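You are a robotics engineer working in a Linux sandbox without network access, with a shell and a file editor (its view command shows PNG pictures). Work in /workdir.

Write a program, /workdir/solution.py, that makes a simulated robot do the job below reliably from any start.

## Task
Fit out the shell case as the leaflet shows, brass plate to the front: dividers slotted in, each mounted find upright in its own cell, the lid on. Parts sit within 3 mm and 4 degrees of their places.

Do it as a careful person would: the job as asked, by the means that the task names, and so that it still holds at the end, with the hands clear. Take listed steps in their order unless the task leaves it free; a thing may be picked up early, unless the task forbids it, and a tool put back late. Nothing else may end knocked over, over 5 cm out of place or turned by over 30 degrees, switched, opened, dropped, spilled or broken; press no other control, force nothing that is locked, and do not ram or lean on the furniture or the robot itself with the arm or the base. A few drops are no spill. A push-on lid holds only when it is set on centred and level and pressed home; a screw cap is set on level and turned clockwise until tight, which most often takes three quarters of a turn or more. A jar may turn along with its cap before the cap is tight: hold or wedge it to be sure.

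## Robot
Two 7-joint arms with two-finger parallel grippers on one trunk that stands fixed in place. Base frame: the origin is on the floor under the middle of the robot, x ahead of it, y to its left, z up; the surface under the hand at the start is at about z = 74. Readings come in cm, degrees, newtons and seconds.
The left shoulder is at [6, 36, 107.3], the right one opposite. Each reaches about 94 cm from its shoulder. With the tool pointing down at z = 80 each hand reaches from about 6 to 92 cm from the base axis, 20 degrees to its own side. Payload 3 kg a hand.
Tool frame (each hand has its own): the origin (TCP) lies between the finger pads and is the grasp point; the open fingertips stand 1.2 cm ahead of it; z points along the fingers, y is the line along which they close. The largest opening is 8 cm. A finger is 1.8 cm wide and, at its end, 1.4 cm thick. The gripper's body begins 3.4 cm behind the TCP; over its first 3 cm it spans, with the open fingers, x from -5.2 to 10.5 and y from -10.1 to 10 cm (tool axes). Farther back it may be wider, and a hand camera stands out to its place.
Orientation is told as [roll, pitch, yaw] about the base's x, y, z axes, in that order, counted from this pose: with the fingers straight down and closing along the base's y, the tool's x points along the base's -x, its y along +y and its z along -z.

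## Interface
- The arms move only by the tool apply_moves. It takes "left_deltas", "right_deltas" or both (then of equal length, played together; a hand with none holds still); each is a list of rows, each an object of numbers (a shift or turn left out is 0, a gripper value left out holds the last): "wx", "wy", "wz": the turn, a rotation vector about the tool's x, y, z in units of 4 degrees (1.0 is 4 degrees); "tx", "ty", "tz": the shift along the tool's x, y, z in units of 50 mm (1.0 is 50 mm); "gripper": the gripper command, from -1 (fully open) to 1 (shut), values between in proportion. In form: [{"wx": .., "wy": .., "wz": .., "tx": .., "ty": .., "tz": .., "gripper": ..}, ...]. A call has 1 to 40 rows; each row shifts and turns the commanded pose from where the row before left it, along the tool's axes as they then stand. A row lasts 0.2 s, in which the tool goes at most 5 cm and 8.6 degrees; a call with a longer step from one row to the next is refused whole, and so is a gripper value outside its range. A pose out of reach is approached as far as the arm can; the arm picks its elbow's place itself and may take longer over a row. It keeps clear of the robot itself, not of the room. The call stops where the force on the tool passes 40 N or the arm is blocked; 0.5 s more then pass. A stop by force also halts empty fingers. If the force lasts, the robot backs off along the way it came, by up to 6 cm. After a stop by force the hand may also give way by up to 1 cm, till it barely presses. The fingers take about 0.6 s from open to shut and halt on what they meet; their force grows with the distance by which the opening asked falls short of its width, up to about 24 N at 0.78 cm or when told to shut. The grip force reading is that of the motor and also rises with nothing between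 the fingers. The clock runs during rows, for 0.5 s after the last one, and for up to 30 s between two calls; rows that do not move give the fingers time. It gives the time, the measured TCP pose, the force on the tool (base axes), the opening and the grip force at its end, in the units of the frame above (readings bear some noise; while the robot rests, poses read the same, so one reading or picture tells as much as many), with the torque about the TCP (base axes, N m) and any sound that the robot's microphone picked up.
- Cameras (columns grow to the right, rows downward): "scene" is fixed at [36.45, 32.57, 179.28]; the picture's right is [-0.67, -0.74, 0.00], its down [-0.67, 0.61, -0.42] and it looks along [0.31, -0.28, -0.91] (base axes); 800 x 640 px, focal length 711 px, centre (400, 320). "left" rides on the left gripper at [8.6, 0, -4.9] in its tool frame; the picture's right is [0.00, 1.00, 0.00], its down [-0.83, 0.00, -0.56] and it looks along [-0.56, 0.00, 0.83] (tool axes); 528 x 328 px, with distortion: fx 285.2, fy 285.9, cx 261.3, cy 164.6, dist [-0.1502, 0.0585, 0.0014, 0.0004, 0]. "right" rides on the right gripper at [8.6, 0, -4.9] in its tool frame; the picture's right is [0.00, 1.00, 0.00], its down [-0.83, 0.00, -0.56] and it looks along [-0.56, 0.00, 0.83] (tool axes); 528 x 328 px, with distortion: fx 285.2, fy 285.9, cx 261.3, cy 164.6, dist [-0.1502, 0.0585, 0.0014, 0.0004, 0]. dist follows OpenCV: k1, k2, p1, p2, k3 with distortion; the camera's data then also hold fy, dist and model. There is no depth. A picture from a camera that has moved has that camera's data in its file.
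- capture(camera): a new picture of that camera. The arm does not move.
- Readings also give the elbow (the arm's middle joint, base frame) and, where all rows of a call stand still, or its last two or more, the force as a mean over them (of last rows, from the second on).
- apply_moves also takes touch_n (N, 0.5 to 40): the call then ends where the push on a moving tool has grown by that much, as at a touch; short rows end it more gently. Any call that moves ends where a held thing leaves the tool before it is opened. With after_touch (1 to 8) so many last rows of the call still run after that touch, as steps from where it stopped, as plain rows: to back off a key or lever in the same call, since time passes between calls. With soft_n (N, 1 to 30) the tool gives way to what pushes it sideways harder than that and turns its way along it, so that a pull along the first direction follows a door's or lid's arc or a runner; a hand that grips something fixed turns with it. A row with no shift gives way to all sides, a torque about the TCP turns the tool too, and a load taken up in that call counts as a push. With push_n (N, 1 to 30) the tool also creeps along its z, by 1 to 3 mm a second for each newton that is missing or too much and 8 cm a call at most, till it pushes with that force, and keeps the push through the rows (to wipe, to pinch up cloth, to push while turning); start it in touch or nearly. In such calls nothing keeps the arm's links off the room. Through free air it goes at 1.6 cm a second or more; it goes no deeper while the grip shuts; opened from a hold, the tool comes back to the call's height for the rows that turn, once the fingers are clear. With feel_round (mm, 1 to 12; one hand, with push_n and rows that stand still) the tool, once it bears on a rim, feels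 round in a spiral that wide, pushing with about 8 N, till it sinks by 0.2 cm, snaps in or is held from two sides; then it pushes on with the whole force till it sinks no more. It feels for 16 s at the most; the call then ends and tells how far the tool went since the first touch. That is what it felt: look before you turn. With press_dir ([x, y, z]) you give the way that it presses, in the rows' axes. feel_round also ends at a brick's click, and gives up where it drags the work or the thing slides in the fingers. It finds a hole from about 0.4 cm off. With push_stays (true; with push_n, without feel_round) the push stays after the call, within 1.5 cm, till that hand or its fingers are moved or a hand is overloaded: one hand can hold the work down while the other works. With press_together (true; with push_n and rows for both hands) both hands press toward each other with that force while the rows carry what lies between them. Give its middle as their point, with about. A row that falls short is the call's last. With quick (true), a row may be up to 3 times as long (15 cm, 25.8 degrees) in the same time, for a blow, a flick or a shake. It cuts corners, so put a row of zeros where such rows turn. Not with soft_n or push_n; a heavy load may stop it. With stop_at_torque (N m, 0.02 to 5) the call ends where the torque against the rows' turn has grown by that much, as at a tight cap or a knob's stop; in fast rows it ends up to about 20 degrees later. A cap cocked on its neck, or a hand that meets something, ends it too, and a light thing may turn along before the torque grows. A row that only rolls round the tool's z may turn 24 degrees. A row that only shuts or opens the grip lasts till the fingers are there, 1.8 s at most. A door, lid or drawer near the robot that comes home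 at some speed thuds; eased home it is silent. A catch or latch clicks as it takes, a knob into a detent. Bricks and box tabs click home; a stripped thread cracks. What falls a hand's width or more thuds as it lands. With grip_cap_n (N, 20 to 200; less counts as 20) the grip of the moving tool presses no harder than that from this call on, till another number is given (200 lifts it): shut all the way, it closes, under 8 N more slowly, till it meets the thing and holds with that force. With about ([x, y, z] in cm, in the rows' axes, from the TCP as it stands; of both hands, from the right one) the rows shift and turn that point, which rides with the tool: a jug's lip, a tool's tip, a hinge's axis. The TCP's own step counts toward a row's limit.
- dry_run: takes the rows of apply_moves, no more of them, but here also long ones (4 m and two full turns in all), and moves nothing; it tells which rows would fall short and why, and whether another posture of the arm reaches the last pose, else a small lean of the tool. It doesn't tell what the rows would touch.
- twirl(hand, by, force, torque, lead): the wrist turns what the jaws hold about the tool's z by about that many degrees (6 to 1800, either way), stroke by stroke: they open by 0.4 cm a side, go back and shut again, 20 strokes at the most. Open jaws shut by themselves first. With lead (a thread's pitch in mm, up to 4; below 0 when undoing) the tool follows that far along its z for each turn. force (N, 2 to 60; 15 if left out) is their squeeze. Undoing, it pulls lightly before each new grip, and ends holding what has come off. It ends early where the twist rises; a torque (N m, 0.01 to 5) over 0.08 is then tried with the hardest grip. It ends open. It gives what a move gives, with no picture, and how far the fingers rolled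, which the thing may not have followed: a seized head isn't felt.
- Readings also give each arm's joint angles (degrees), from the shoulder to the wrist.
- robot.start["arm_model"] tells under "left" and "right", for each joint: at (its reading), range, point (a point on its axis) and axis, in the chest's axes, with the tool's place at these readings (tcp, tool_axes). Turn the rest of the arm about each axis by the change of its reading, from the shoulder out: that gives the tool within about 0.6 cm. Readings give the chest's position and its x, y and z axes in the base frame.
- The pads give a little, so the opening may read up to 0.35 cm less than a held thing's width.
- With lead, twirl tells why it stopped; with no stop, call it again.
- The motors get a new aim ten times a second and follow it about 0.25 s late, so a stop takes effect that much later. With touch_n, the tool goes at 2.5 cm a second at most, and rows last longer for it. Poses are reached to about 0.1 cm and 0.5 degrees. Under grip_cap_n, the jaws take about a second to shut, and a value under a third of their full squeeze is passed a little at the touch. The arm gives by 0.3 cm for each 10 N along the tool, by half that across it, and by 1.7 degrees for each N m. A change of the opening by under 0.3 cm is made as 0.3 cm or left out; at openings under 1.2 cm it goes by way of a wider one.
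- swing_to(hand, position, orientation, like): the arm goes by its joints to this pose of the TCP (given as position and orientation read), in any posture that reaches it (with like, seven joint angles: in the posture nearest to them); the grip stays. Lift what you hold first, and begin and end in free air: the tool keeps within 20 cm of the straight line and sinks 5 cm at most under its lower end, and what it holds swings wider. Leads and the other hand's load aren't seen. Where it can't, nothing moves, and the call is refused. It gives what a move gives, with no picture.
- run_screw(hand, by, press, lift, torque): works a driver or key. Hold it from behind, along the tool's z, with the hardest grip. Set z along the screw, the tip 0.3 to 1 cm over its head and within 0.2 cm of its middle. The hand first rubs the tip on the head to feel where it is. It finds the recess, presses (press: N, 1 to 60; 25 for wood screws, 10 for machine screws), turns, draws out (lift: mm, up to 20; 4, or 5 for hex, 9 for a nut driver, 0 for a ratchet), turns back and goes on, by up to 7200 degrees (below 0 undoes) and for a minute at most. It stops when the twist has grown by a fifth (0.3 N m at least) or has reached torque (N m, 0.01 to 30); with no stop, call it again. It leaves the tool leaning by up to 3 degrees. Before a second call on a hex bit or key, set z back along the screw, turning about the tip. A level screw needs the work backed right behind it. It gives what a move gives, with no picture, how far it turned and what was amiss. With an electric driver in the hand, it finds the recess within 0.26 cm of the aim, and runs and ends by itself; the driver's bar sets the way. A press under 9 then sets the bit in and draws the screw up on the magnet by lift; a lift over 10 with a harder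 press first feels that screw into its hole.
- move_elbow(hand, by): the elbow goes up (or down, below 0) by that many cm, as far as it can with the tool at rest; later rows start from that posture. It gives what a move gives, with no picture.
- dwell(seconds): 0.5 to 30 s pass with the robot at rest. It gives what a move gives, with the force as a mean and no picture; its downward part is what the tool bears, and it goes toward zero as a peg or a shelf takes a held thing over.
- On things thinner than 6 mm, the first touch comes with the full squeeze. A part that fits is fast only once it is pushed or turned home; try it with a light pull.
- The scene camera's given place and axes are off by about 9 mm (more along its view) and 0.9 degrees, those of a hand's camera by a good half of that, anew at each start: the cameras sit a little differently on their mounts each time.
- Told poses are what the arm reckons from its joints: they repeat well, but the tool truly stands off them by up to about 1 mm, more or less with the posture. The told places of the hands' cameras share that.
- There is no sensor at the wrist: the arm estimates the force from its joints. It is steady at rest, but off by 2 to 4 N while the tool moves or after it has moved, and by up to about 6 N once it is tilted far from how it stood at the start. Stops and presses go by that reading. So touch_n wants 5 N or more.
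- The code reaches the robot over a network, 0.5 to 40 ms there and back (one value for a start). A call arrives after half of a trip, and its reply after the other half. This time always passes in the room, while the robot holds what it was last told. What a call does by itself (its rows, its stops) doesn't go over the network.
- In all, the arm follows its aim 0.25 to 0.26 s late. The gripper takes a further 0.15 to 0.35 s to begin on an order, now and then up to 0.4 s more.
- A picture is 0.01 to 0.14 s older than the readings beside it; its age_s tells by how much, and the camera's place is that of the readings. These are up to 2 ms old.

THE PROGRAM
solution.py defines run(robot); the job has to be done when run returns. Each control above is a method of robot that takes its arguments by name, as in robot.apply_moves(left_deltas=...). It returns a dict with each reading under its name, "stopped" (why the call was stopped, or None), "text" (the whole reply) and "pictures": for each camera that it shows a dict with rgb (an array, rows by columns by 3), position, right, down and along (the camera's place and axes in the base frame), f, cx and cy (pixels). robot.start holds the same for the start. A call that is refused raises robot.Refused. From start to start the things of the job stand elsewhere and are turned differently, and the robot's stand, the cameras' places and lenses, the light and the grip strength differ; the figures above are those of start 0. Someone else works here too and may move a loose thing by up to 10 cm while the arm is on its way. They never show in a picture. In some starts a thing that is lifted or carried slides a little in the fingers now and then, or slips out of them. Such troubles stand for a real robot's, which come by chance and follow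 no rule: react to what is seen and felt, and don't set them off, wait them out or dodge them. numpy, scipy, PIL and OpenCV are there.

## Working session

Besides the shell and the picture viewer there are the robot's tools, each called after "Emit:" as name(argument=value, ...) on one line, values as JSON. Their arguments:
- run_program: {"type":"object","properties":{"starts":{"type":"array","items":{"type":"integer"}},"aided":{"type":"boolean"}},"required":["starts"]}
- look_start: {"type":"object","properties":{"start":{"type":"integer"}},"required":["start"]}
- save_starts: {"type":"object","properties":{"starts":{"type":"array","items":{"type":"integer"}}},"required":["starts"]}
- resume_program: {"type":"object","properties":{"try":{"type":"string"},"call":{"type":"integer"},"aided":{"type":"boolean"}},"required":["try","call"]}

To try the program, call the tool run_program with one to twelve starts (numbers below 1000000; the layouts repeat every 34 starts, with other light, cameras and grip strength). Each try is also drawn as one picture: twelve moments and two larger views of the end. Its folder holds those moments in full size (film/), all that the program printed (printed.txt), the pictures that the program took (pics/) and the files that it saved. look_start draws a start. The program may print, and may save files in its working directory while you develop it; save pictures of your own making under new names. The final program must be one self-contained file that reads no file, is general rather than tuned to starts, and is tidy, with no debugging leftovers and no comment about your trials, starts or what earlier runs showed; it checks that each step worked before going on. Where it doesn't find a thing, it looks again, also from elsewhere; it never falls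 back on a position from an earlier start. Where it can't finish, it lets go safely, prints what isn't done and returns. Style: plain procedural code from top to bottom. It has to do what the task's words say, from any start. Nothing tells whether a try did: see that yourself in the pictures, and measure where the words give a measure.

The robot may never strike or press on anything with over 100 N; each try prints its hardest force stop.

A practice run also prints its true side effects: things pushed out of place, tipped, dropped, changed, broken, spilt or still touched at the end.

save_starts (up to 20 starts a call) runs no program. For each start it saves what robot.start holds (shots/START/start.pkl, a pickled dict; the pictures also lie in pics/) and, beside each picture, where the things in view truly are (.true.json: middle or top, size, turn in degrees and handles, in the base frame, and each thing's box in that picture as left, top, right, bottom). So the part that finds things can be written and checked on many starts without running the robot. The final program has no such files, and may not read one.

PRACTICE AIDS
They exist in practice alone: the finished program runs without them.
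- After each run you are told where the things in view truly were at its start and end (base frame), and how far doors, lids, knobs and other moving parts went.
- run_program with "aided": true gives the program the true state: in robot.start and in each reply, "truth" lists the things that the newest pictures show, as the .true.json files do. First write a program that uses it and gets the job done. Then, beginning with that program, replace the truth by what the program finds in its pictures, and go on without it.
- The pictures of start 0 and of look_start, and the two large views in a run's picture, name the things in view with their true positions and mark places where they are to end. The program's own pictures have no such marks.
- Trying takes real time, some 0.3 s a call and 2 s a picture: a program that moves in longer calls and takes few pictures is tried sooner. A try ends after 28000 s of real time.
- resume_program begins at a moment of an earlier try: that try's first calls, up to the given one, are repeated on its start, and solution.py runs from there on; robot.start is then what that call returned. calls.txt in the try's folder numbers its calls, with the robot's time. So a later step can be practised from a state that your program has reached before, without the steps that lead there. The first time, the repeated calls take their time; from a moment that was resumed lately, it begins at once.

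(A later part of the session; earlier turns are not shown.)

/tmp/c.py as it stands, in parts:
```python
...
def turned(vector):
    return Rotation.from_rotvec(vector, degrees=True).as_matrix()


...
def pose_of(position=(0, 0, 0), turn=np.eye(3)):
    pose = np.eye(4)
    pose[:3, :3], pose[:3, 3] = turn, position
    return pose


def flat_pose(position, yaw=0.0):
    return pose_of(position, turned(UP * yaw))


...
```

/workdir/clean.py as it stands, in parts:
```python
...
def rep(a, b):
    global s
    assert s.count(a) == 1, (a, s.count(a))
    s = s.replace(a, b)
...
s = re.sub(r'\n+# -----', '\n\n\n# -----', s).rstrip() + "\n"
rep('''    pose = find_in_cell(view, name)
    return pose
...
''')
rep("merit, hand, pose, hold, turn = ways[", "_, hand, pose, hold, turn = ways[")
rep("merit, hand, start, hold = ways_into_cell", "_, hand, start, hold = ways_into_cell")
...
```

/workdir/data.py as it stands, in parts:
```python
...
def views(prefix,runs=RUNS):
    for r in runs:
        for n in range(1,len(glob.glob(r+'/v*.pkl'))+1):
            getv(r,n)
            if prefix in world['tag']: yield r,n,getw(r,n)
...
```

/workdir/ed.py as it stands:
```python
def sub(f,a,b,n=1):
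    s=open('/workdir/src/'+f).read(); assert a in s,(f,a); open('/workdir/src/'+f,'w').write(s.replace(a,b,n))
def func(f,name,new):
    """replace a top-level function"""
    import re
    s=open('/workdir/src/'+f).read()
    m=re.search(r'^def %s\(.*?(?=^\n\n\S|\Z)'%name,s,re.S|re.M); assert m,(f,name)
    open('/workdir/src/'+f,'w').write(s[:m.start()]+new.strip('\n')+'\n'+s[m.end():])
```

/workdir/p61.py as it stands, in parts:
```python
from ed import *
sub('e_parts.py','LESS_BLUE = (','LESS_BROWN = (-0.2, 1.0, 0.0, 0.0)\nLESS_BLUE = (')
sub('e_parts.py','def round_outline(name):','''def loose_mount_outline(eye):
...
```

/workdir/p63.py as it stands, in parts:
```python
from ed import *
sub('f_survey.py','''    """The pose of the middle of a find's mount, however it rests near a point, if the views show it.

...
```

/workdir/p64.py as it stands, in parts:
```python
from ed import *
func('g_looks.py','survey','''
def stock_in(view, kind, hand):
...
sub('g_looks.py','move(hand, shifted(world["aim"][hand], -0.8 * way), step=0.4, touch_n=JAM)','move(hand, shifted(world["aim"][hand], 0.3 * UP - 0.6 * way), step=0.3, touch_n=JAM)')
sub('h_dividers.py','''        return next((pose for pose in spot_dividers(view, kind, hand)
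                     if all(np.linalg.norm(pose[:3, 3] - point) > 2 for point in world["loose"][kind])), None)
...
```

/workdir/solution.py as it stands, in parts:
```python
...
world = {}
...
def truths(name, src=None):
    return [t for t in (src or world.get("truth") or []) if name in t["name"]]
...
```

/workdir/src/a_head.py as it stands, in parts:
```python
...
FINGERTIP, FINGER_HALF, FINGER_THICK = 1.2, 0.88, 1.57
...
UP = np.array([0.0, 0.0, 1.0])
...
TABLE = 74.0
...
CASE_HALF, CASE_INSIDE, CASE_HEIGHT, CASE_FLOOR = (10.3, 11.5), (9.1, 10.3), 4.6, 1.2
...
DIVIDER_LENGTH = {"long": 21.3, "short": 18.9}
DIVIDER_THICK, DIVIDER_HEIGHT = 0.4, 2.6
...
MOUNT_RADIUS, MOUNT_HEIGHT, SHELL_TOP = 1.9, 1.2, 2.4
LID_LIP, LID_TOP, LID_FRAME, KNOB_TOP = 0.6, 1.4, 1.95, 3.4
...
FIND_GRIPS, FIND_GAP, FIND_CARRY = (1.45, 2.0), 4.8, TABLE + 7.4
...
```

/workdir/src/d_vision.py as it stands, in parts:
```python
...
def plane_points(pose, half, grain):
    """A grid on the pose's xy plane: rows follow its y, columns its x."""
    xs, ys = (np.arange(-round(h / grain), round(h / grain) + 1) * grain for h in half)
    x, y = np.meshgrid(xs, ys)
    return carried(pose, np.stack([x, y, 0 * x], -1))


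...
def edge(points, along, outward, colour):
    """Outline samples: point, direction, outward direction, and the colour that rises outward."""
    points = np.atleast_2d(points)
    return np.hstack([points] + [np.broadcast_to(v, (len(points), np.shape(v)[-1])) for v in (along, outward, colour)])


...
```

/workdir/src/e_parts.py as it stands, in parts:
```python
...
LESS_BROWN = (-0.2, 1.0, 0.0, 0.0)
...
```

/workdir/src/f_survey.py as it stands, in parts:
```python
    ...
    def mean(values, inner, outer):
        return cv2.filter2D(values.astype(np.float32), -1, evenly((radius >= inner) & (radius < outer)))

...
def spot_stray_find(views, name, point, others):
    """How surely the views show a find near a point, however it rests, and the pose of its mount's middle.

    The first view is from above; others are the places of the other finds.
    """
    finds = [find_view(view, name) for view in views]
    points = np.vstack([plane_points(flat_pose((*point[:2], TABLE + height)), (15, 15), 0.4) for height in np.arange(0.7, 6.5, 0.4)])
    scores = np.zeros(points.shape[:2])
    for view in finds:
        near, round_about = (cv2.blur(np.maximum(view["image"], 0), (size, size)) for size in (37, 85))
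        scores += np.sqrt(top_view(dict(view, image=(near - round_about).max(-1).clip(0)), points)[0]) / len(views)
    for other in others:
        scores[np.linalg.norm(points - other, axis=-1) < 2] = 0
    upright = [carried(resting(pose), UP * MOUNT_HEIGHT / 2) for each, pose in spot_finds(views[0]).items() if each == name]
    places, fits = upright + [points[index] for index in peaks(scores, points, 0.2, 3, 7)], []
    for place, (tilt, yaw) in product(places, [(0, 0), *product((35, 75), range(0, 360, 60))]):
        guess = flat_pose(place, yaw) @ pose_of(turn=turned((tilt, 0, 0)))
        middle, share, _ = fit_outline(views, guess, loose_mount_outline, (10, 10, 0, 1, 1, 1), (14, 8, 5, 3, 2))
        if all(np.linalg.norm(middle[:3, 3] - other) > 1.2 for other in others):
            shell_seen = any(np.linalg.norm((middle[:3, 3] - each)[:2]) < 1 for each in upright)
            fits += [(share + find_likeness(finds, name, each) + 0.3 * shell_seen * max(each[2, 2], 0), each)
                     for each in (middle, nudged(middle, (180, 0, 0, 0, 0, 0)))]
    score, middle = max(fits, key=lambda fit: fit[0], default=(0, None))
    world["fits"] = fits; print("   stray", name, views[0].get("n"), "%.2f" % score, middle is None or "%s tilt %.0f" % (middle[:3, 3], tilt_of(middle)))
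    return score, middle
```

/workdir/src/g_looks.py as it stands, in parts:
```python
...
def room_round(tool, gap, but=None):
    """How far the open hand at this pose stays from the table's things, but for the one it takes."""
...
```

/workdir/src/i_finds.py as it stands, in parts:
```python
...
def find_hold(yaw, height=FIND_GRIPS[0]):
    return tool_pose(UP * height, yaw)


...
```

```bash
cd /workdir && cat src/i_finds.py
```

```text
# ---------------------------------------------------------------- the finds

def cell_pose(name):
    row, column = divmod(FINDS.index(name), 3)
    return nudged(world["case"], (0, 0, 0, (1 - row) * CELL_PITCH[0], (1 - column) * CELL_PITCH[1], CASE_FLOOR))


def nearest_board(point):
    return min(world["boards"].values(), key=lambda board: beyond_edge(board, BOARD_HALF, point))


def off_board(pose):
    return beyond_edge(nearest_board(pose[:3, 3]), BOARD_HALF, pose[:3, 3])


def resting(pose):
    """How a find lies at this place: on a board, on the table, or leaning on a board's edge."""
    point, board = pose[:3, 3], nearest_board(pose[:3, 3])
    over = off_board(pose)
    if beyond_edge(world["case"], CASE_INSIDE, point) < 0:
        return flat_pose((*point[:2], TABLE + CASE_FLOOR), yaw_of(pose))
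    if over < 0 or over > MOUNT_RADIUS:
        return flat_pose((*point[:2], TABLE + BOARD_THICK * (over < 0)), yaw_of(pose))
    downhill = unit(np.array([beyond_edge(board, BOARD_HALF, point + 0.01 * axis) - over for axis in np.eye(3)]))
    slope = np.arctan(BOARD_THICK / (over + 0.95 * MOUNT_RADIUS))
    return pose_of((*point[:2], TABLE + MOUNT_RADIUS * np.sin(slope)),
                   turned(np.degrees(slope) * np.cross(UP, downhill)) @ turned(UP * yaw_of(pose)))


def measure_find(view, name, pose):
    """A find's pose from a view from above, if it is there."""
    for _ in range(2):
        pose = fit_outline([view], resting(pose), round_outline(name), (0, 0, 0, 1, 1, 0), (12, 8, 6))[0]
        pose, share = fit_find(view, name, pose, find_outline(name))
    print("   measure", name, view["n"], ps(pose), round(share, 2), "off %.1f" % off_board(pose))
    return resting(pose) if share > 0.55 else None


def locate_find(name):
    """Looks at a loose find from above, seeking it first if need be; notes its neighbours too."""
    point = beside_case("right")
    for attempt in range(5):
        if name not in world["finds"] and attempt < 2:
            with suppress(Trouble):
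                seek(f"the {name}", nearer_hand(point), point, lambda view: note_finds(view).get(name))
        if name not in world["finds"]:
            retrieve_find(name, point)
        point = world["finds"].pop(name)[:3, 3]
        view = look_from_above(nearer_hand(point), point)
        if name in note_finds(view) and np.linalg.norm((world["finds"][name][:3, 3] - point)[:2]) < 1.5:
            pose = measure_find(view, name, world["finds"].pop(name))
            if pose is not None:
                world["finds"][name] = pose
                return pose
    raise Trouble(f"the {name} cannot be made out")


def find_hold(yaw, height=FIND_GRIPS[0]):
    return tool_pose(UP * height, yaw)


def ways_into_cell(name, pose):
    """Hands and grips that take a find from a pose straight to its cell, each with its merit."""
    turns = range(0, 360, 72) if name in FIVEFOLD else (0,)
    ways = []
    for hand, turn, yaw in product(SIDE, turns, CELL_YAWS):
        twist = SCALLOP_TWIST * ("scallop" in name and wrapped(yaw, 180) > 0)
        start = nudged(pose, (0, 0, turn - twist, 0, 0, 0))
        pick, place = start @ find_hold(yaw), cell_pose(name) @ find_hold(yaw)
        if min(spare_reach(hand, pick), spare_reach(hand, place)) > 0.7:
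            swing = abs(tool_angles(hand, pick)[1] - tool_angles(hand, place)[1])
            ways.append((min(room_round(pick, FIND_GAP, name), 0.8) - swing / 1000 - 0.2 * (twist > 0), hand, start, find_hold(yaw)))
    return sorted(ways, key=lambda way: -way[0])


def ease_into_cell(name, pose):
    """The merit of the best way from a pose to the find's cell; below 0 if there is none."""
    ways = ways_into_cell(name, pose)
    return ways[0][0] if ways else -1.0


def best_grip(name, pose):
    """The hand and the grip that have the most room round a find."""
    holds = [find_hold(yaw, height) for yaw in range(0, 360, 10) for height in FIND_GRIPS]
    grips = [(min(room_round(pose @ hold, FIND_GAP, name), 0.8) - hold[2, 3] / 2, hand, hold)
             for hand, hold in product(SIDE, holds) if spare_reach(hand, pose @ hold) > 0.7]
    if not grips:
        raise Trouble(f"the {name} is out of reach")
    return max(grips, key=lambda grip: grip[0] + 0.02 * (grip[1] == nearer_hand(pose[:3, 3])))[1:]


def free_spot(name, pose, hand, hold):
    """A clear spot on the board nearest to a find, from which it can go on to its cell."""
    placers = [each for each in SIDE if any(spare_reach(each, cell_pose(name) @ find_hold(yaw)) > 0.7 for yaw in CELL_YAWS)]
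    others = np.array([other[:3, 3] for each, other in world["finds"].items() if each != name] + [(0, 0, 0)])
    board = min(world["boards"].values(), key=lambda board: beyond_edge(board, BOARD_HALF, pose[:3, 3])
                + 99 * (beyond_edge(board, BOARD_HALF, world["lid"][:3, 3]) < 0))
    spots = []
    for point in plane_points(nudged(board, (0, 0, 0, -5, 0, BOARD_THICK)), (9.5, 10.5), 0.5).reshape(-1, 3):
        free = min(np.linalg.norm((others - point)[:, :2], axis=1).min(), beyond_edge(world["case"], CASE_HALF, point) + 1.3)
        onward = any(spare_reach(each, pose_of(point) @ find_hold(bearing(each, point))) > 1.5 for each in placers)
        spots.append((min(free, 6.6) + 2 * (onward and free > 4.8) - 0.01 * np.linalg.norm(point - pose[:3, 3]), free, point))
    for _, free, point in sorted(spots, key=lambda spot: -spot[0]):
        goals = [flat_pose(point, yaw_of(pose) + turn) for turn in sorted(range(-180, 180, 15), key=abs) if free > 4.2]
        goals = [goal for goal in goals if spare_reach(hand, goal @ hold) > 0.7 and room_round(goal @ hold, FIND_GAP, name) > 0.35]
        if goals:
            return max(goals, key=lambda goal: min(ease_into_cell(name, goal), 0.5))
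    raise Trouble(f"there is no room to set the {name} down")


def grip_find(hand, tool):
    """Comes down along the tool's axis and grips a find's mount; tells whether it did."""
    if move(hand, tool @ pose_of(-2.5 * UP), tool, step=0.5, touch_n=TOUCH):
        settle(hand, tool)
    if apart(tool_now(hand), tool)[0] < 0.25:
        width = grasp(hand, FIND_SQUEEZE); st(hand, "gripped")
        if FIND_WIDTHS[0] < width < FIND_WIDTHS[1]:
            return True
        set_gap(hand, FIND_GAP)
    st(hand, "missed %.2f" % apart(tool_now(hand), tool)[0])
    rise(hand, CLEAR)
    return False


def take_find(hand, pose, hold):
    """Grips a find and lifts it; gives the tool's pose on it, or None if it was not where it had been."""
    set_gap(hand, FIND_GAP)
    travel(hand, pose @ pose_of(UP * 3.0) @ hold)
    view = look(hand)
    seen, share, _ = fit_outline([view], pose, mount_outline, (0, 0, 0, 0.3, 0.3, 0), (14, 8, 4, 3))
    print("   hover", view["n"], ps(inverse(pose) @ seen), round(share, 2))
    if share < 0.35 or apart(seen, pose)[0] > 0.5 or not grip_find(hand, seen @ hold):
        return None
    grip = inverse(tool_now(hand)) @ seen
    grip[1, 3] = 0
    rise(hand, FIND_CARRY)
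    return inverse(grip)


def set_find_down(hand, hold, spots, height=FIND_CARRY):
    """Sets the held find on the first of the spots where nothing lies under it."""
    for spot in spots:
        rise(hand, height)
        if not travel(hand, at_height(spot @ hold, height), height, step=3):
            raise Trouble("the arm does not get to the board")
        move(hand, shifted(spot @ hold, -0.2 * UP), step=0.3, touch_n=TOUCH)
        st(hand, "set down")
        if (tool_now(hand) - spot @ hold)[2, 3] < 0.7:
            break
    set_gap(hand, FIND_GAP)
    rise(hand, CLEAR)
    return spot


def locate_stray_find(name, point):
    """The pose of the middle of a find's mount, however it rests; the search begins at a point."""
    def seen_round(place):
        target = np.array([*place[:2], TABLE + 2])
        hand = nearer_hand(target)
        views = [look_from_afar(hand, target, 22, bearing(hand, target) / 3 + yaw, lean)
                 for yaw, lean in ((0, 30), (-60, -6), (0, -14), (60, -6))]
        note_finds(views[0])
        others = [pose for each, pose in world["finds"].items() if each != name] + [cell_pose(each) for each in world["placed"]]
        views = [dict(view, screens=obstacles()) for view in views]
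        T = truths(name); world["tag"] = name; print("STRAY", name, views[0]["n"], "lean 0", target[:2], T and (T[0]["centre"], T[0]["tilt"]))
        return spot_stray_find(views, name, target, [carried(pose, UP * MOUNT_HEIGHT / 2) for pose in others])

    best = (1.05, None)
    for place in [point, *table_places(point)]:
        score, middle = seen_round(place)
        if score > 0.85 and np.linalg.norm((middle[:3, 3] - place)[:2]) > 4:
            score, middle = seen_round(middle[:3, 3])
        if score > 0.85:
            best = max(best, (score + 0.2 * (np.linalg.norm((middle[:3, 3] - point)[:2]) < 12), middle), key=lambda fit: fit[0])
        if best[0] > 1.22:
            break
    if best[1] is None:
        raise Trouble(f"the {name} is nowhere to be seen")
    return best[1]


def ways_for_stray(name, middle):
    """Hands and tool poses that grip a mount across, from the shell's side or from the other; the best first."""
    ways = []
    for yaw, lean, roll, depth in product(range(0, 360, 15), (-18, 0, 18, 35, 50), (-12, 0, 12), (-0.1, 0.15, 0.35, 0.6)):
        tool = nudged(tool_pose(middle[:3, 3], yaw, lean), (roll, 0, 0, 0, 0, 0)) @ pose_of(UP * (depth - FINGERTIP))
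        across, skew, along = middle[:3, 2] @ tool[:3, :3]
        slant = np.degrees(np.arctan2(across, -along))
        hands = [hand for hand in SIDE if spare_reach(hand, tool) > 0.7]
        if hands and abs(skew) < 0.55 and abs(wrapped(slant, 180)) < 42:
            room = min(room_round(tool @ pose_of(-back * UP), FIND_GAP, name) for back in (0, 2))
            merit = min(room, 0.4) + 0.6 * (depth - abs(skew)) - (abs(wrapped(slant, 180)) + abs(lean) + abs(roll)) / 400
            grip = tool_pose(UP * MOUNT_HEIGHT / 2, 0, slant) @ pose_of(UP * (depth - FINGERTIP))
            ways += [(merit + 0.01 * (hand == nearer_hand(tool[:3, 3])), hand, tool, grip) for hand in hands if room > 0]
    return sorted(ways, key=lambda way: -way[0])


def turn_find_over(giver, grip):
    """Passes a find that is held from below to the other hand; gives that hand and its hold from the shell's side."""
    taker, hold = OTHER[giver], tool_pose(UP * (MOUNT_HEIGHT / 2 - 0.05), 0, FIND_LEAN) @ pose_of(-FINGERTIP * UP)
    meeting = pose_of(HANDOVER, turned((90 * SIDE[giver], 0, 0)) @ turned(UP * 180))
    takes = meeting @ flat_pose((0, 0, 0), 90 * SIDE[giver]) @ hold
    swing(giver, meeting @ grip)
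    for _ in range(2):
        swing(taker, takes @ pose_of(-12 * UP))
        if hand_over(giver, meeting @ grip, takes, FIND_SQUEEZE, FIND_WIDTHS):
            swing(taker, tool_pose((HANDOVER[0], SIDE[taker] * 20.0, HANDOVER[2])))
            return taker, hold
    raise Trouble("an overturned find cannot be handed over")


def retrieve_find(name, point):
    """Sets a find that was lost near a point upright on a board, unless it lies so there or in its cell."""
    for attempt in range(8):
        middle = locate_stray_find(name, point)
        point = middle[:3, 3]
        pose = world["finds"][name] = resting(pose_of(point))
        flat = tilt_of(middle) < 22 and point[2] - pose[2, 3] < MOUNT_HEIGHT / 2 + 0.25
        if flat and (off_board(pose) < -0.7 or apart(pose, cell_pose(name))[0] < 2.5):
            return
        ways = ways_for_stray(name, middle); print("   ways", len(ways), [float(round(way[0], 2)) for way in ways[:4]])
        if not ways:
            break
        _, hand, tool, grip = ways[attempt // 2 * 3 % len(ways)]; print("   way", hand, ps(tool @ pose_of((0, 0, 0), TOOL_DOWN)), "slant %.0f" % tilt_of(grip @ pose_of((0, 0, 0), TOOL_DOWN)))
        set_gap(hand, FIND_GAP)
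        travel(hand, tool @ pose_of(-3.5 * UP), CLEAR + 2)
        try:
            if grip_find(hand, tool):
                rise(hand, CLEAR, step=0.5)
                hand, hold = turn_find_over(hand, grip) if grip[2, 2] > 0 else (hand, find_hold(0))
                point = set_find_down(hand, hold, [free_spot(name, pose, hand, hold)], CLEAR)[:3, 3]
        except Slipped as slip:
            point = slip.args[0][:3, 3]
    raise Trouble(f"the {name} lies where the fingers cannot take it")


def lower_into_cell(hand, name, hold):
    """Lets the held find down as far as the fingers fit into its cell, and lets it go."""
    hover_over_case(hand, lambda: cell_pose(name) @ hold, FIND_CARRY, lambda tool: []); pt(name)
    tips = TIPS_IN_MIDDLE if name == FINDS[4] else TIPS_AT_WALL
    goal = at_height(cell_pose(name) @ hold, TABLE + CASE_FLOOR + tips + FINGERTIP)
    above = at_height(goal, TABLE + CASE_HEIGHT + FINGERTIP + 0.2)
    move(hand, above, step=0.5, touch_n=TOUCH)
    settle(hand, above)
    ok = creep(hand, goal, step=0.4)
    settle(hand, goal, 0.04, 2)
    print("   in cell", ok, ps(hold @ inverse(goal) @ tool_now(hand) @ inverse(hold)), reading(hand, "wrist_force"), reading(hand, "finger_gap"))
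    set_gap(hand, max(reading(hand, "finger_gap") + 0.2, 3.86))
    rise(hand, FIND_CARRY, step=0.4)


def find_in_cell(view, name):
    """A find's pose in its cell, if the view shows it there; its mount is lost in the shade."""
    cell = cell_pose(name)
    points = plane_points(shifted(cell, UP * RIM_HEIGHT), (3.8, 4.2), 0.06)
    colours = top_view(view, points)[0]
    view = dict(view, image=view["image"] * max(CELL_LIGHT / np.median(colours.max(-1)), 1))
    likeness = (np.log(colours.max(-1) + 4) if name in PALE else
                -10 * np.linalg.norm(tints(colours) - FIND_LOOKS[name][:3], axis=-1))

    def rim(x, y):
        beyond = beyond_rim(name, x + 1j * y)
        return [evenly(np.abs(beyond + 0.2) < 0.17) - evenly(np.abs(beyond - 0.12) < 0.09)]

    scores, _ = pattern_scores(likeness, 0.06, 2.3, rim, range(0, 360, 6))
    scores[beyond_edge(cell, (1.2, 1.6), points) > 0] = -np.inf
    pose = flat_pose((*points.reshape(-1, 3)[scores.argmax(), :2], cell[2, 3]), yaw_of(cell))
    pose, share = fit_find(view, name, pose, shell_outline(name))
    print("   CELL", name, view.get("n"), ps(inverse(cell) @ pose), "score %.2f share %.2f" % (scores.max(), share))
    return flat_pose((*pose[:2, 3], cell[2, 3]), yaw_of(pose)) if share > 0.5 else None


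def see_in_cell(hand, name):
    """The pose of a find in its cell, or None if neither camera shows it there."""
    for camera in (hand, OTHER[hand]):
        view = look_from_above(camera, cell_pose(name)[:3, 3])
        if not check_case(view, least=0.78):
            see_case(camera)
            view = look_from_above(camera, cell_pose(name)[:3, 3])
            check_case(view)
        pose = find_in_cell(view, name); pt(name)
        if pose is not None:
            return pose
    return None


def slide_fingers(hand, goal):
    """Brings pressing fingers to the goal's place and yaw, at the height that they press at."""
    for gain in (1.0, 0.7, 0.7, 0.7):
        now = tool_now(hand)
        shift, turn = (goal - now)[:3, 3] * (1, 1, 0), wrapped(tool_angles(hand, goal)[1] - tool_angles(hand, now)[1])
        if np.linalg.norm(shift) < 0.03 and abs(turn) < 0.3:
            return
        aim = shifted(world["aim"][hand], gain * shift) @ flat_pose((0, 0, 0), -gain * turn)
        if not move(hand, aim, step=0.06, rest=2, touch_n=JAM):
            return


def room_in_cell(name, spot):
    """How far the shut fingers at a spot may move before they come too near a side of the find's cell."""
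    tips, at_rim = (carried(spot, list(product((-FINGER_HALF, FINGER_HALF), (-half, half), (0,))))
                    for half in (FINGER_THICK, FINGER_THICK + 0.2 * ("whelk" in name)))
    return -max(*beyond_edge(cell_pose(name), CELL_HALF, tips), *beyond_edge(world["case"], CASE_INSIDE, at_rim)) - 0.12


def spots_beside_whelk(pose):
    """The tall whelk would tip under the fingers, so they bear on its mount; gives merits and spots."""
    spots = []
    for side, angle, along in product((-1, 1), range(-12, 49, 6), np.linspace(-1.2, 1.2, 7)):
        beside = flat_pose((0, 0, 0), side * angle)
        out = (shell_corners("beige whelk") @ beside[:3, 0] * side).max() + FINGER_HALF + 0.17
        spots.append((along / 10 - abs(angle) / 100, pose @ beside @ pose_of((side * out, along, 0))))
    return spots


def spots_behind(name, pose, shift):
    """Spots behind the top of a find from which the fingers drive it along a shift, with their merits."""
    spots = []
    for angle, less in product(range(-60, 61, 6), np.arange(0, 0.9, 0.1)):
        way = turned(UP * angle) @ unit(shift) @ pose[:3, :3]
        back = FINGER_HALF + 0.7 - 0.3 * way[0] * (name.split()[-1] in HINGE) - less
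        spots.append((np.cos(np.radians(angle)) - 2 * less, pose @ flat_pose(-back * way, heading(way))))
    return spots


def press_on_find(name, spot):
    """Presses the shut fingertips on a find at a spot; gives the hand and whether they bear on it."""
    pose_over = [spot @ tool_pose(UP * (CASE_DEPTH + FINGERTIP + 0.3), yaw) for yaw in (0, 180)]
    hand, over = max(product(SIDE, pose_over), key=lambda way: spare_reach(*way))
    travel(hand, shifted(over, UP))
    set_gap(hand, 0)
    move(hand, over, step=0.3, touch_n=TOUCH)
    settle(hand, over)
    floor = spot[2, 3] + FINGERTIP
    if creep(hand, at_height(over, floor + SHELL_TOP), 0.5):
        move(hand, at_height(world["aim"][hand], floor + MOUNT_HEIGHT - 0.5), step=0.1, touch_n=TOUCH)
    print("   press", hand, ps(inverse(cell_pose(name)) @ spot), "tips %.2f" % (tool_now(hand)[2, 3] - floor))
    bears = tool_now(hand)[2, 3] - floor < (MOUNT_HEIGHT + 0.3 if "whelk" in name else SHELL_TOP - 0.1)
    if bears:
        move(hand, shifted(world["aim"][hand], -0.3 * UP), step=0.15)
    return hand, bears


def push_find(name, pose, shift):
    """Slides a find in its cell; gives the hand that did it."""
    def merit(entry):
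        value, spot = entry
        return value + 20 * min(room_in_cell(name, spot), 0) + 2 * min(room_in_cell(name, shifted(spot, shift)), 0)

    _, spot = max(spots_beside_whelk(pose) if "whelk" in name else spots_behind(name, pose, shift), key=merit)
    shift = shift + unit(shift) * min(room_in_cell(name, shifted(spot, shift)), 0)
    hand, bears = press_on_find(name, spot)
    if bears:
        slide_fingers(hand, shifted(tool_now(hand), shift))
    return hand


def twist_find(name, pose, turn):
    """Turns a find while sliding it in circles, which frees it from the felt's hold; gives the hand."""
    def room(spot):
        return min(room_in_cell(name, pose @ flat_pose((0, 0, 0), part * turn) @ inverse(pose) @ spot) for part in (0, 0.5, 1))

    spots = spots_beside_whelk(pose) if "whelk" in name else [(0, pose)]
    _, spot = max(spots, key=lambda entry: entry[0] + 3 * min(room(entry[1]), 0.4))
    radius, count = np.clip(room(spot), 0.1, 0.4), 12 * int(np.ceil(abs(turn) / 4))
    hand, bears = press_on_find(name, spot)
    aim, pressed = (inverse(pose) @ each for each in (world["aim"][hand], tool_now(hand)))
    way = [pose @ flat_pose(turned(UP * 30 * k)[:, 0] * radius * min(k / 3, (count - k) / 3, 1), turn * k / count) @ aim
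           for k in range(1, count + 1)]
    if bears and move(hand, *way, rest=2, touch_n=JAM):
        slide_fingers(hand, pose @ flat_pose((0, 0, 0), turn) @ pressed)
    return hand


def find_error(name, pose):
    """The shift and the turn that would take a find to its place."""
    turn = yaw_of(inverse(pose) @ cell_pose(name))
    return (cell_pose(name) - pose)[:3, 3], wrapped(turn, 72 if name in FIVEFOLD else 360)


def true_up_find(hand, name):
    """Pushes and twists a find in its cell till it sits right; False if it is not in its cell.

    What the find lags behind the fingers is added the next time.
    """
    shift_lag, turn_lag = -0.08, 0.0
    pose = see_in_cell(hand, name)
    for attempt in range(24):
        if pose is None:
            return False
        shift, turn = find_error(name, pose)
        most_off, most_turn = np.add(FIND_OFF, np.multiply(FIND_OFF_LATER, min(attempt / 6, 1)))
        if np.linalg.norm(shift) < most_off and abs(turn) < most_turn:
            return True
        twisting = abs(turn) >= most_turn and np.linalg.norm(shift) < 0.4
        if twisting:
            hand = twist_find(name, pose, np.clip(turn + np.sign(turn) * turn_lag, -30, 30))
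        else:
            hand = push_find(name, pose, shift + unit(shift) * shift_lag)
        print("   preload", (world["aim"][hand] - tool_now(hand))[:3, 3], reading(hand, "wrist_force"))
        move(hand, shifted(world["aim"][hand], 0.8 * UP), step=0.15)
        pose = see_in_cell(hand, name)
        if pose is not None: print("RES", name, "twist" if twisting else "push", "lag %.2f %.1f wanted" % (shift_lag, turn_lag), shift[:2], "%.1f left" % turn, find_error(name, pose)[0][:2], "%.1f" % find_error(name, pose)[1])
        if pose is not None and twisting:
            turn_lag = np.clip(turn_lag + find_error(name, pose)[1] * np.sign(turn), 0, 6)
        elif pose is not None:
            shift_lag = np.clip(shift_lag + find_error(name, pose)[0] @ unit(shift), -0.12, 0.35)
    print(f"The {name} may sit a little off its place.")
    return pose is not None


def relay_find(name, pose):
    hand, hold = best_grip(name, pose)
    goal = free_spot(name, pose, hand, hold)
    print("relay", name, hand, ps(goal))
    try:
        hold = take_find(hand, pose, hold)
        if hold is not None:
            world["finds"][name] = set_find_down(hand, hold, [goal, pose])
    except Slipped as slip:
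        retrieve_find(name, slip.args[0][:3, 3])


def tidy_finds():
    """Sets the finds that hang over a board's edge, or lie off it, flat on the board."""
    for name in FINDS:
        for attempt in range(3):
            if name in world["finds"] and off_board(world["finds"][name]) < -1.2:
                break
            pose = locate_find(name)
            if off_board(pose) < -0.7:
                break
            if attempt < 2:
                relay_find(name, pose)
            else:
                retrieve_find(name, pose[:3, 3])


def carry_find(name, pose):
    """Takes a find to its cell and notes where it was left; gives the hand that did it."""
    merit, hand, start, hold = ways_into_cell(name, pose)[0]
    print("place", name, hand, "merit %.2f" % merit, "yaw %.0f" % yaw_of(hold @ pose_of((0, 0, 0), TOOL_DOWN)))
    try:
        hold = take_find(hand, start, hold)
        if hold is not None:
            lower_into_cell(hand, name, hold)
            world["finds"][name] = cell_pose(name)
    except Slipped as slip:
        set_gap(hand, 3.9)
        rise(hand, CLEAR)
        world["finds"][name], point = cell_pose(name), slip.args[0][:3, 3]
        if beyond_edge(cell_pose(name), CELL_HALF, point) > 1 or see_in_cell(hand, name) is None:
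            retrieve_find(name, point)
    return hand


def place_find(name, may_wait=False):
    """Puts a find into its cell; one that has to be set down and gripped anew may wait for more room."""
    for _ in range(8):
        pose = locate_find(name)
        hand = nearer_hand(pose[:3, 3])
        if apart(pose, cell_pose(name))[0] > 2.5:
            if off_board(pose) > -0.5:
                retrieve_find(name, pose[:3, 3])
            elif ease_into_cell(name, pose) >= (0.3 if may_wait else 0.1):
                hand = carry_find(name, pose)
            elif may_wait:
                return
            else:
                relay_find(name, pose)
        if apart(world["finds"][name], cell_pose(name))[0] < 2.5 and true_up_find(hand, name):
            del world["finds"][name]
            world["placed"].append(name)
            return
    raise Trouble(f"the {name} is not in its cell")


def place_finds():
    """Fills the cells, those nearest to the finds' board first."""
    board = nearest_board(np.mean([pose[:3, 3] for pose in world["finds"].values()], 0))
    names = sorted(FINDS, key=lambda name: beyond_edge(board, BOARD_HALF, cell_pose(name)[:3, 3]) // 3)
    for may_wait, name in product((True, True, False), names):
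        if name not in world["placed"]:
            place_find(name, may_wait)
```

```bash
cd /workdir && cat src/j_lid.py
```

```text
# ---------------------------------------------------------------- the lid

def lid_seat(turn=0):
    return world["case"] @ flat_pose((0, 0, CASE_HEIGHT - LID_LIP), turn)


def ways_onto_case(pose):
    """Hands, grips and turns that take the lid to the case, the best first; the camera looks down from a corner."""
    ways = []
    for hand, yaw, turn in product(SIDE, (48, -48, 132, -132), (0, 180)):
        hold = tool_pose(UP * KNOB_GRIP, yaw, KNOB_LEAN)
        pick, place = pose @ hold, lid_seat(turn) @ hold
        spare = min(spare_reach(hand, pick), spare_reach(hand, place))
        if spare > 0.7:
            yaws = [tool_angles(hand, each)[1] for each in (pick, place)]
            ways.append((abs(yaws[0] - yaws[1]) + abs(yaws[1]) / 5 - 30 * min(spare, 4), hand, hold, turn))
    return sorted(ways, key=lambda way: way[0])


def take_lid(hand, pose, hold):
    """Grips the lid's knob and lifts it; tells whether it is in the hand."""
    set_gap(hand, 4)
    travel(hand, pose @ pose_of(UP * 4.5) @ hold)
    view = look(hand)
    seen, share, _ = fit_outline([view], pose, lid_outline, (0.1, 0.1, 0.5, 0.3, 0.3, 0.05), (12, 6, 3, 2))
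    print("   hover", view["n"], ps(inverse(pose) @ seen), round(share, 2), _); pt("glazed")
    if share < 0.5 or apart(seen, pose)[0] > 0.7:
        return False
    if move(hand, seen @ pose_of(UP * 2.5) @ hold, seen @ hold, step=0.5, touch_n=TOUCH):
        settle(hand, seen @ hold)
        gap = grasp(hand); st(hand, "gripped")
        if 1.4 < gap < 2.1:
            rise(hand, LID_CARRY, step=0.5)
            return True
        set_gap(hand, 4)
    rise(hand, CLEAR)
    return False


def lid_in_hand(view, hold):
    """The pose of the held lid, which may have slid down in the fingers."""
    expected = view["tool"] @ inverse(hold)
    fits = [fit_outline([view], shifted(expected, -slid * UP), lid_outline, (1, 1, 2, 0.3, 0.3, 0.3), widths)
            for slid, widths in product((0, -0.5, 0.5, 1), ((6, 3, 2), (24, 12, 6, 3, 2)))]
    held, share, _ = max(fits, key=lambda fit: fit[1] - apart(fit[0], expected)[0] / 5)
    print("   held", view["n"], ps(hold @ inverse(view["tool"]) @ held), round(share, 2), _); pt("glazed")
    return held if share > 0.5 else expected


def line_up_lid(hand, turn, hold):
    """Holds the lid just over the case and measures both through its glass.

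    Gives the tool's pose on the lid, or None if the case is not where it was.
    """
    travel(hand, at_height(lid_seat(turn) @ hold, LID_CARRY), LID_CARRY, step=2)
    hold = inverse(lid_in_hand(look(hand), hold)) @ tool_now(hand)
    move(hand, shifted(lid_seat(turn), UP * (LID_LIP + 0.7)) @ hold, step=0.4, touch_n=TOUCH)
    view = look(hand)
    held = lid_in_hand(view, hold)
    view["screens"] = frame_boxes(held, LID_FRAME, LID_TOP)
    return inverse(held) @ view["tool"] if check_case(view, grid_outline) else None


def lower_lid(hand, turn, hold):
    """Presses the held lid down into the case, circling where it catches on the rim; tells whether it went home."""
    seat = lid_seat(turn) @ hold
    above = shifted(seat, UP * (LID_LIP + 0.2))
    move(hand, above, step=0.3, touch_n=TOUCH)
    settle(hand, above, 0.035)
    for radius, most in ((0, 0.22), (0.1, 0.3), (0.2, 0.36)):
        if radius:
            pressing = at_height(seat, tool_now(hand)[2, 3] - 0.15)
            move(hand, *[shifted(pressing, radius * turned(UP * 30 * k)[:, 0]) for k in range(13)], pressing, touch_n=JAM)
        ok = creep(hand, shifted(seat, -0.3 * UP), 0.2)
        st(hand, "lid down %s %s" % (radius, ps(inverse(lid_seat(turn)) @ tool_now(hand) @ inverse(hold))))
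        if (tool_now(hand) - seat)[2, 3] < most:
            return True
    return False


def seat_lid(hand, turn, hold):
    """Puts the held lid on; if the case has moved, the lid goes back and the case is sought anew."""
    for _ in range(3):
        hold = line_up_lid(hand, turn, hold)
        if hold is None:
            put_back(hand)
            see_case(hand)
            return
        if lower_lid(hand, turn, hold):
            break
    set_gap(hand, 4)
    rise(hand, CLEAR + 2)
    world["lid"] = lid_seat()


def put_lid_on():
    for attempt in range(8):
        world["lid"] = seek("the lid", nearer_hand(world["lid"][:3, 3]), world["lid"][:3, 3], lid_in, 28)
        off = inverse(lid_seat()) @ world["lid"]; print("lid at", ps(off))
        if np.all(np.abs(off[:3, 3]) < (0.5, 0.5, 0.2)) and tilt_of(off) < 0.7 and abs(wrapped(yaw_of(off), 180)) < 2:
            world["shut"] = True
            return
        ways = ways_onto_case(world["lid"])
        if not ways:
            raise Trouble("the lid is out of reach")
        _, hand, hold, turn = ways[attempt // 2 % len(ways)]
        try:
            if take_lid(hand, world["lid"], hold):
                seat_lid(hand, turn, hold)
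        except Slipped:
            world["lid"] = at_height(tool_now(hand) @ inverse(hold), TABLE)
    raise Trouble("the lid is not on")
```

```bash
cd /workdir && cat > p65.py <<'E'
from ed import *
sub('f_survey.py','world["fits"] = fits; print(','print(')
sub('i_finds.py','''T = truths(name); world["tag"] = name; print("STRAY", name, views[0]["n"], "lean 0", target[:2], T and (T[0]["centre"], T[0]["tilt"]))''','''print("STRAY", name, views[0]["n"], "lean 0", target[:2], [(T["centre"], T["tilt"]) for T in truths(name)])''')
s=open('clean.py').read()
a=s.index("rep('''    pose = find_in_cell"); b=s.index('rep("merit, hand, pose, hold, turn')
open('clean.py','w').write(s[:a]+s[b:])
E
PYTHONPATH=. python3 p65.py; python3 clean.py; awk 'length>130{print FILENAME": "FNR": "length": "$0}' solution.py
```

```text
unused: [] twice: set()
unused local grid_outline {'eye'}
unused local finger_outline {'eye'}
undefined: set()
["origin is the middle of its underside; the case's x axis poi", 'The first view is from above; others are the places of the o', 'print(f"The {name} may sit a little off its place.")', 'print(f"Stopped: {trouble}. Not fitted: {\', \'.join(undone())']
2399 lines; long: 11
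solution.py: 689: 132:     return edge((MOUNT_RADIUS - 0.02) * outward + np.outer(face, UP) * MOUNT_HEIGHT / 2, np.cross(UP, outward), outward, LESS_BROWN)
solution.py: 964: 131:         face = pose @ pose_of((np.sign(eye[0]) * DIVIDER_THICK / 2, side * aside, height), turned((90, 0, 0)) @ turned((0, 90, 0)))
solution.py: 1014: 133:                 (level + np.outer(face + covered.mean(1) * (0.9 - radii / 3), UP), UP, 1 * covered.any(1) + (covered.mean(1) > 0.6))]
solution.py: 1028: 133:     points = np.vstack([plane_points(flat_pose((*point[:2], TABLE + height)), (15, 15), 0.4) for height in np.arange(0.7, 6.5, 0.4)])
solution.py: 1118: 145:     supports = [(world["case"], CASE_HALF, CASE_HEIGHT - LID_LIP / 2)] + [(board, BOARD_HALF, BOARD_THICK) for board in world["boards"].values()]
solution.py: 1182: 134:     eyes = [inverse(fit_outline([view], case, empty_case_outline, np.full(6, 2), (6, 3, 2, 1.5))[0]) @ view["pose"] for view in views]
solution.py: 1298: 133:     boxes += [(world["case"], (*CASE_HALF, CASE_FLOOR)), (world["lid"], (*CASE_HALF, LID_TOP)), (world["lid"], (0.9, 0.9, KNOB_TOP))]
solution.py: 1554: 137:         views = [look_from_afar(hand, target, 30, bearing(hand, target) / 3 + yaw, lean) for yaw, lean in ((-40, -4), (0, 28), (40, -4))]
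solution.py: 1588: 132:         grip = pose_of((0, DIVIDER_LENGTH[kind] / 2 - from_end, DIVIDER_HEIGHT / 2) + down * (DIVIDER_THICK / 2 + 0.15 - FINGERTIP),
solution.py: 1797: 133:             ways.append((min(room_round(pick, FIND_GAP, name), 0.8) - swing / 1000 - 0.2 * (twist > 0), hand, start, find_hold(yaw)))
solution.py: 1830: 131:         goals = [goal for goal in goals if spare_reach(hand, goal @ hold) > 0.7 and room_round(goal @ hold, FIND_GAP, name) > 0.35]
```

```bash
cd /workdir && cat > p66.py <<'E'
from ed import *
sub('e_parts.py','''    return edge((MOUNT_RADIUS - 0.02) * outward + np.outer(face, UP) * MOUNT_HEIGHT / 2, np.cross(UP, outward), outward, LESS_BROWN)''',
'''    rim = (MOUNT_RADIUS - 0.02) * outward + np.outer(face, UP) * MOUNT_HEIGHT / 2
    return edge(rim, np.cross(UP, outward), outward, LESS_BROWN)''')
sub('f_survey.py','''        face = pose @ pose_of((np.sign(eye[0]) * DIVIDER_THICK / 2, side * aside, height), turned((90, 0, 0)) @ turned((0, 90, 0)))''',
'''        face = pose @ pose_of((np.sign(eye[0]) * DIVIDER_THICK / 2, side * aside, height),
                              turned((90, 0, 0)) @ turned((0, 90, 0)))''')
sub('f_survey.py','''                (level + np.outer(face + covered.mean(1) * (0.9 - radii / 3), UP), UP, 1 * covered.any(1) + (covered.mean(1) > 0.6))]''',
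'''                (level + np.outer(face + covered.mean(1) * (0.9 - radii / 3), UP), UP,
                 1 * covered.any(1) + (covered.mean(1) > 0.6))]''')
sub('f_survey.py','''    points = np.vstack([plane_points(flat_pose((*point[:2], TABLE + height)), (15, 15), 0.4) for height in np.arange(0.7, 6.5, 0.4)])''',
'''    points = np.vstack([plane_points(flat_pose((*point[:2], TABLE + height)), (15, 15), 0.4)
                        for height in np.arange(0.7, 6.5, 0.4)])''')
sub('g_looks.py','''CASE_HEIGHT - LID_LIP / 2)] + [(board,''','''CASE_HEIGHT - LID_LIP / 2)]
    supports += [(board,''')
sub('g_looks.py','''(6, 3, 2, 1.5))[0]) @ view["pose"] for view in views]''','''(6, 3, 2, 1.5))[0]) @ view["pose"]
            for view in views]''')
sub('g_looks.py','''(*CASE_HALF, CASE_FLOOR)), (world["lid"], (*CASE_HALF, LID_TOP)), (world''','''(*CASE_HALF, CASE_FLOOR)),
              (world["lid"], (*CASE_HALF, LID_TOP)), (world''')
sub('h_dividers.py','''/ 3 + yaw, lean) for yaw, lean in ((-40''','''/ 3 + yaw, lean)
                 for yaw, lean in ((-40''')
sub('h_dividers.py','''        grip = pose_of((0, DIVIDER_LENGTH[kind] / 2 - from_end, DIVIDER_HEIGHT / 2) + down * (DIVIDER_THICK / 2 + 0.15 - FINGERTIP),
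                       np.array([along, np.cross(down, along), down]).T)''','''        tips = (0, DIVIDER_LENGTH[kind] / 2 - from_end, DIVIDER_HEIGHT / 2) + down * (DIVIDER_THICK / 2 + 0.15)
        grip = pose_of(tips - FINGERTIP * down, np.array([along, np.cross(down, along), down]).T)''')
sub('i_finds.py','''            ways.append((min(room_round(pick, FIND_GAP, name), 0.8) - swing / 1000 - 0.2 * (twist > 0), hand, start, find_hold(yaw)))''',
'''            merit = min(room_round(pick, FIND_GAP, name), 0.8) - swing / 1000 - 0.2 * (twist > 0)
            ways.append((merit, hand, start, find_hold(yaw)))''')
sub('i_finds.py','''        goals = [goal for goal in goals if spare_reach''','''        goals = [goal for goal in goals
                 if spare_reach''')
E
PYTHONPATH=. python3 p66.py; python3 clean.py; ./mk.sh full.py; cat full.py; cat sm.py
```

```text
unused: [] twice: set()
unused local grid_outline {'eye'}
unused local finger_outline {'eye'}
undefined: set()
["origin is the middle of its underside; the case's x axis poi", 'The first view is from above; others are the places of the o', 'print(f"The {name} may sit a little off its place.")', 'print(f"Stopped: {trouble}. Not fitted: {\', \'.join(undone())']
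2409 lines; long: 0
def run(robot):
    try:
        _run(_Counter(robot))
        mark("end")
    except Exception:
        import traceback; traceback.print_exc(file=__import__("sys").stdout)
    print("\n" * 2500)
import sys,glob,re
for d in sorted(glob.glob('runs/%03d_*'%int(sys.argv[1]))):
    L=[l.rstrip() for l in open(d+'/printed.txt') if l.strip()]
    print('==',d)
    out=[]
    for l in L:
        if l.startswith('divider'): out.append('\n div')
        elif 'biased' in l: out.append(l.strip()[7:])
        elif 'step D' in l: out.append('D'+l.split()[4])
        elif l.startswith('RESULT'): out.append('OK')
        elif 'on wall' in l: out.append('w')
        elif l.startswith('place') or l.startswith('relay'): out.append('\n '+' '.join(l.split()[:3]))
        elif 'DROP' in l: out.append('DROP')
        elif l.startswith('RES '): out.append('t' if 'twist' in l else 'p')
        elif l.startswith('   CELL') and 'brief' not in sys.argv and (not out or out[-1] in('DROP',) or out[-1].startswith('\n')): out.append(re.search(r'\[(\S+ \S+) \S+ \| y (\S+)',l).expand(r'(\1 \2)'))
        elif 'lid down' in l: out.append('L'+l.split()[2])
        elif l.startswith(('EVENT','Stopped','The ','Trace')) or 'EVENT' in l: out.append('\n  '+l[:150]+'\n')
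        elif l.startswith('MARK') and l.split()[1] in('placed','checked'): out.append('\n '+l.split()[1])
    print(' '.join(out))
```

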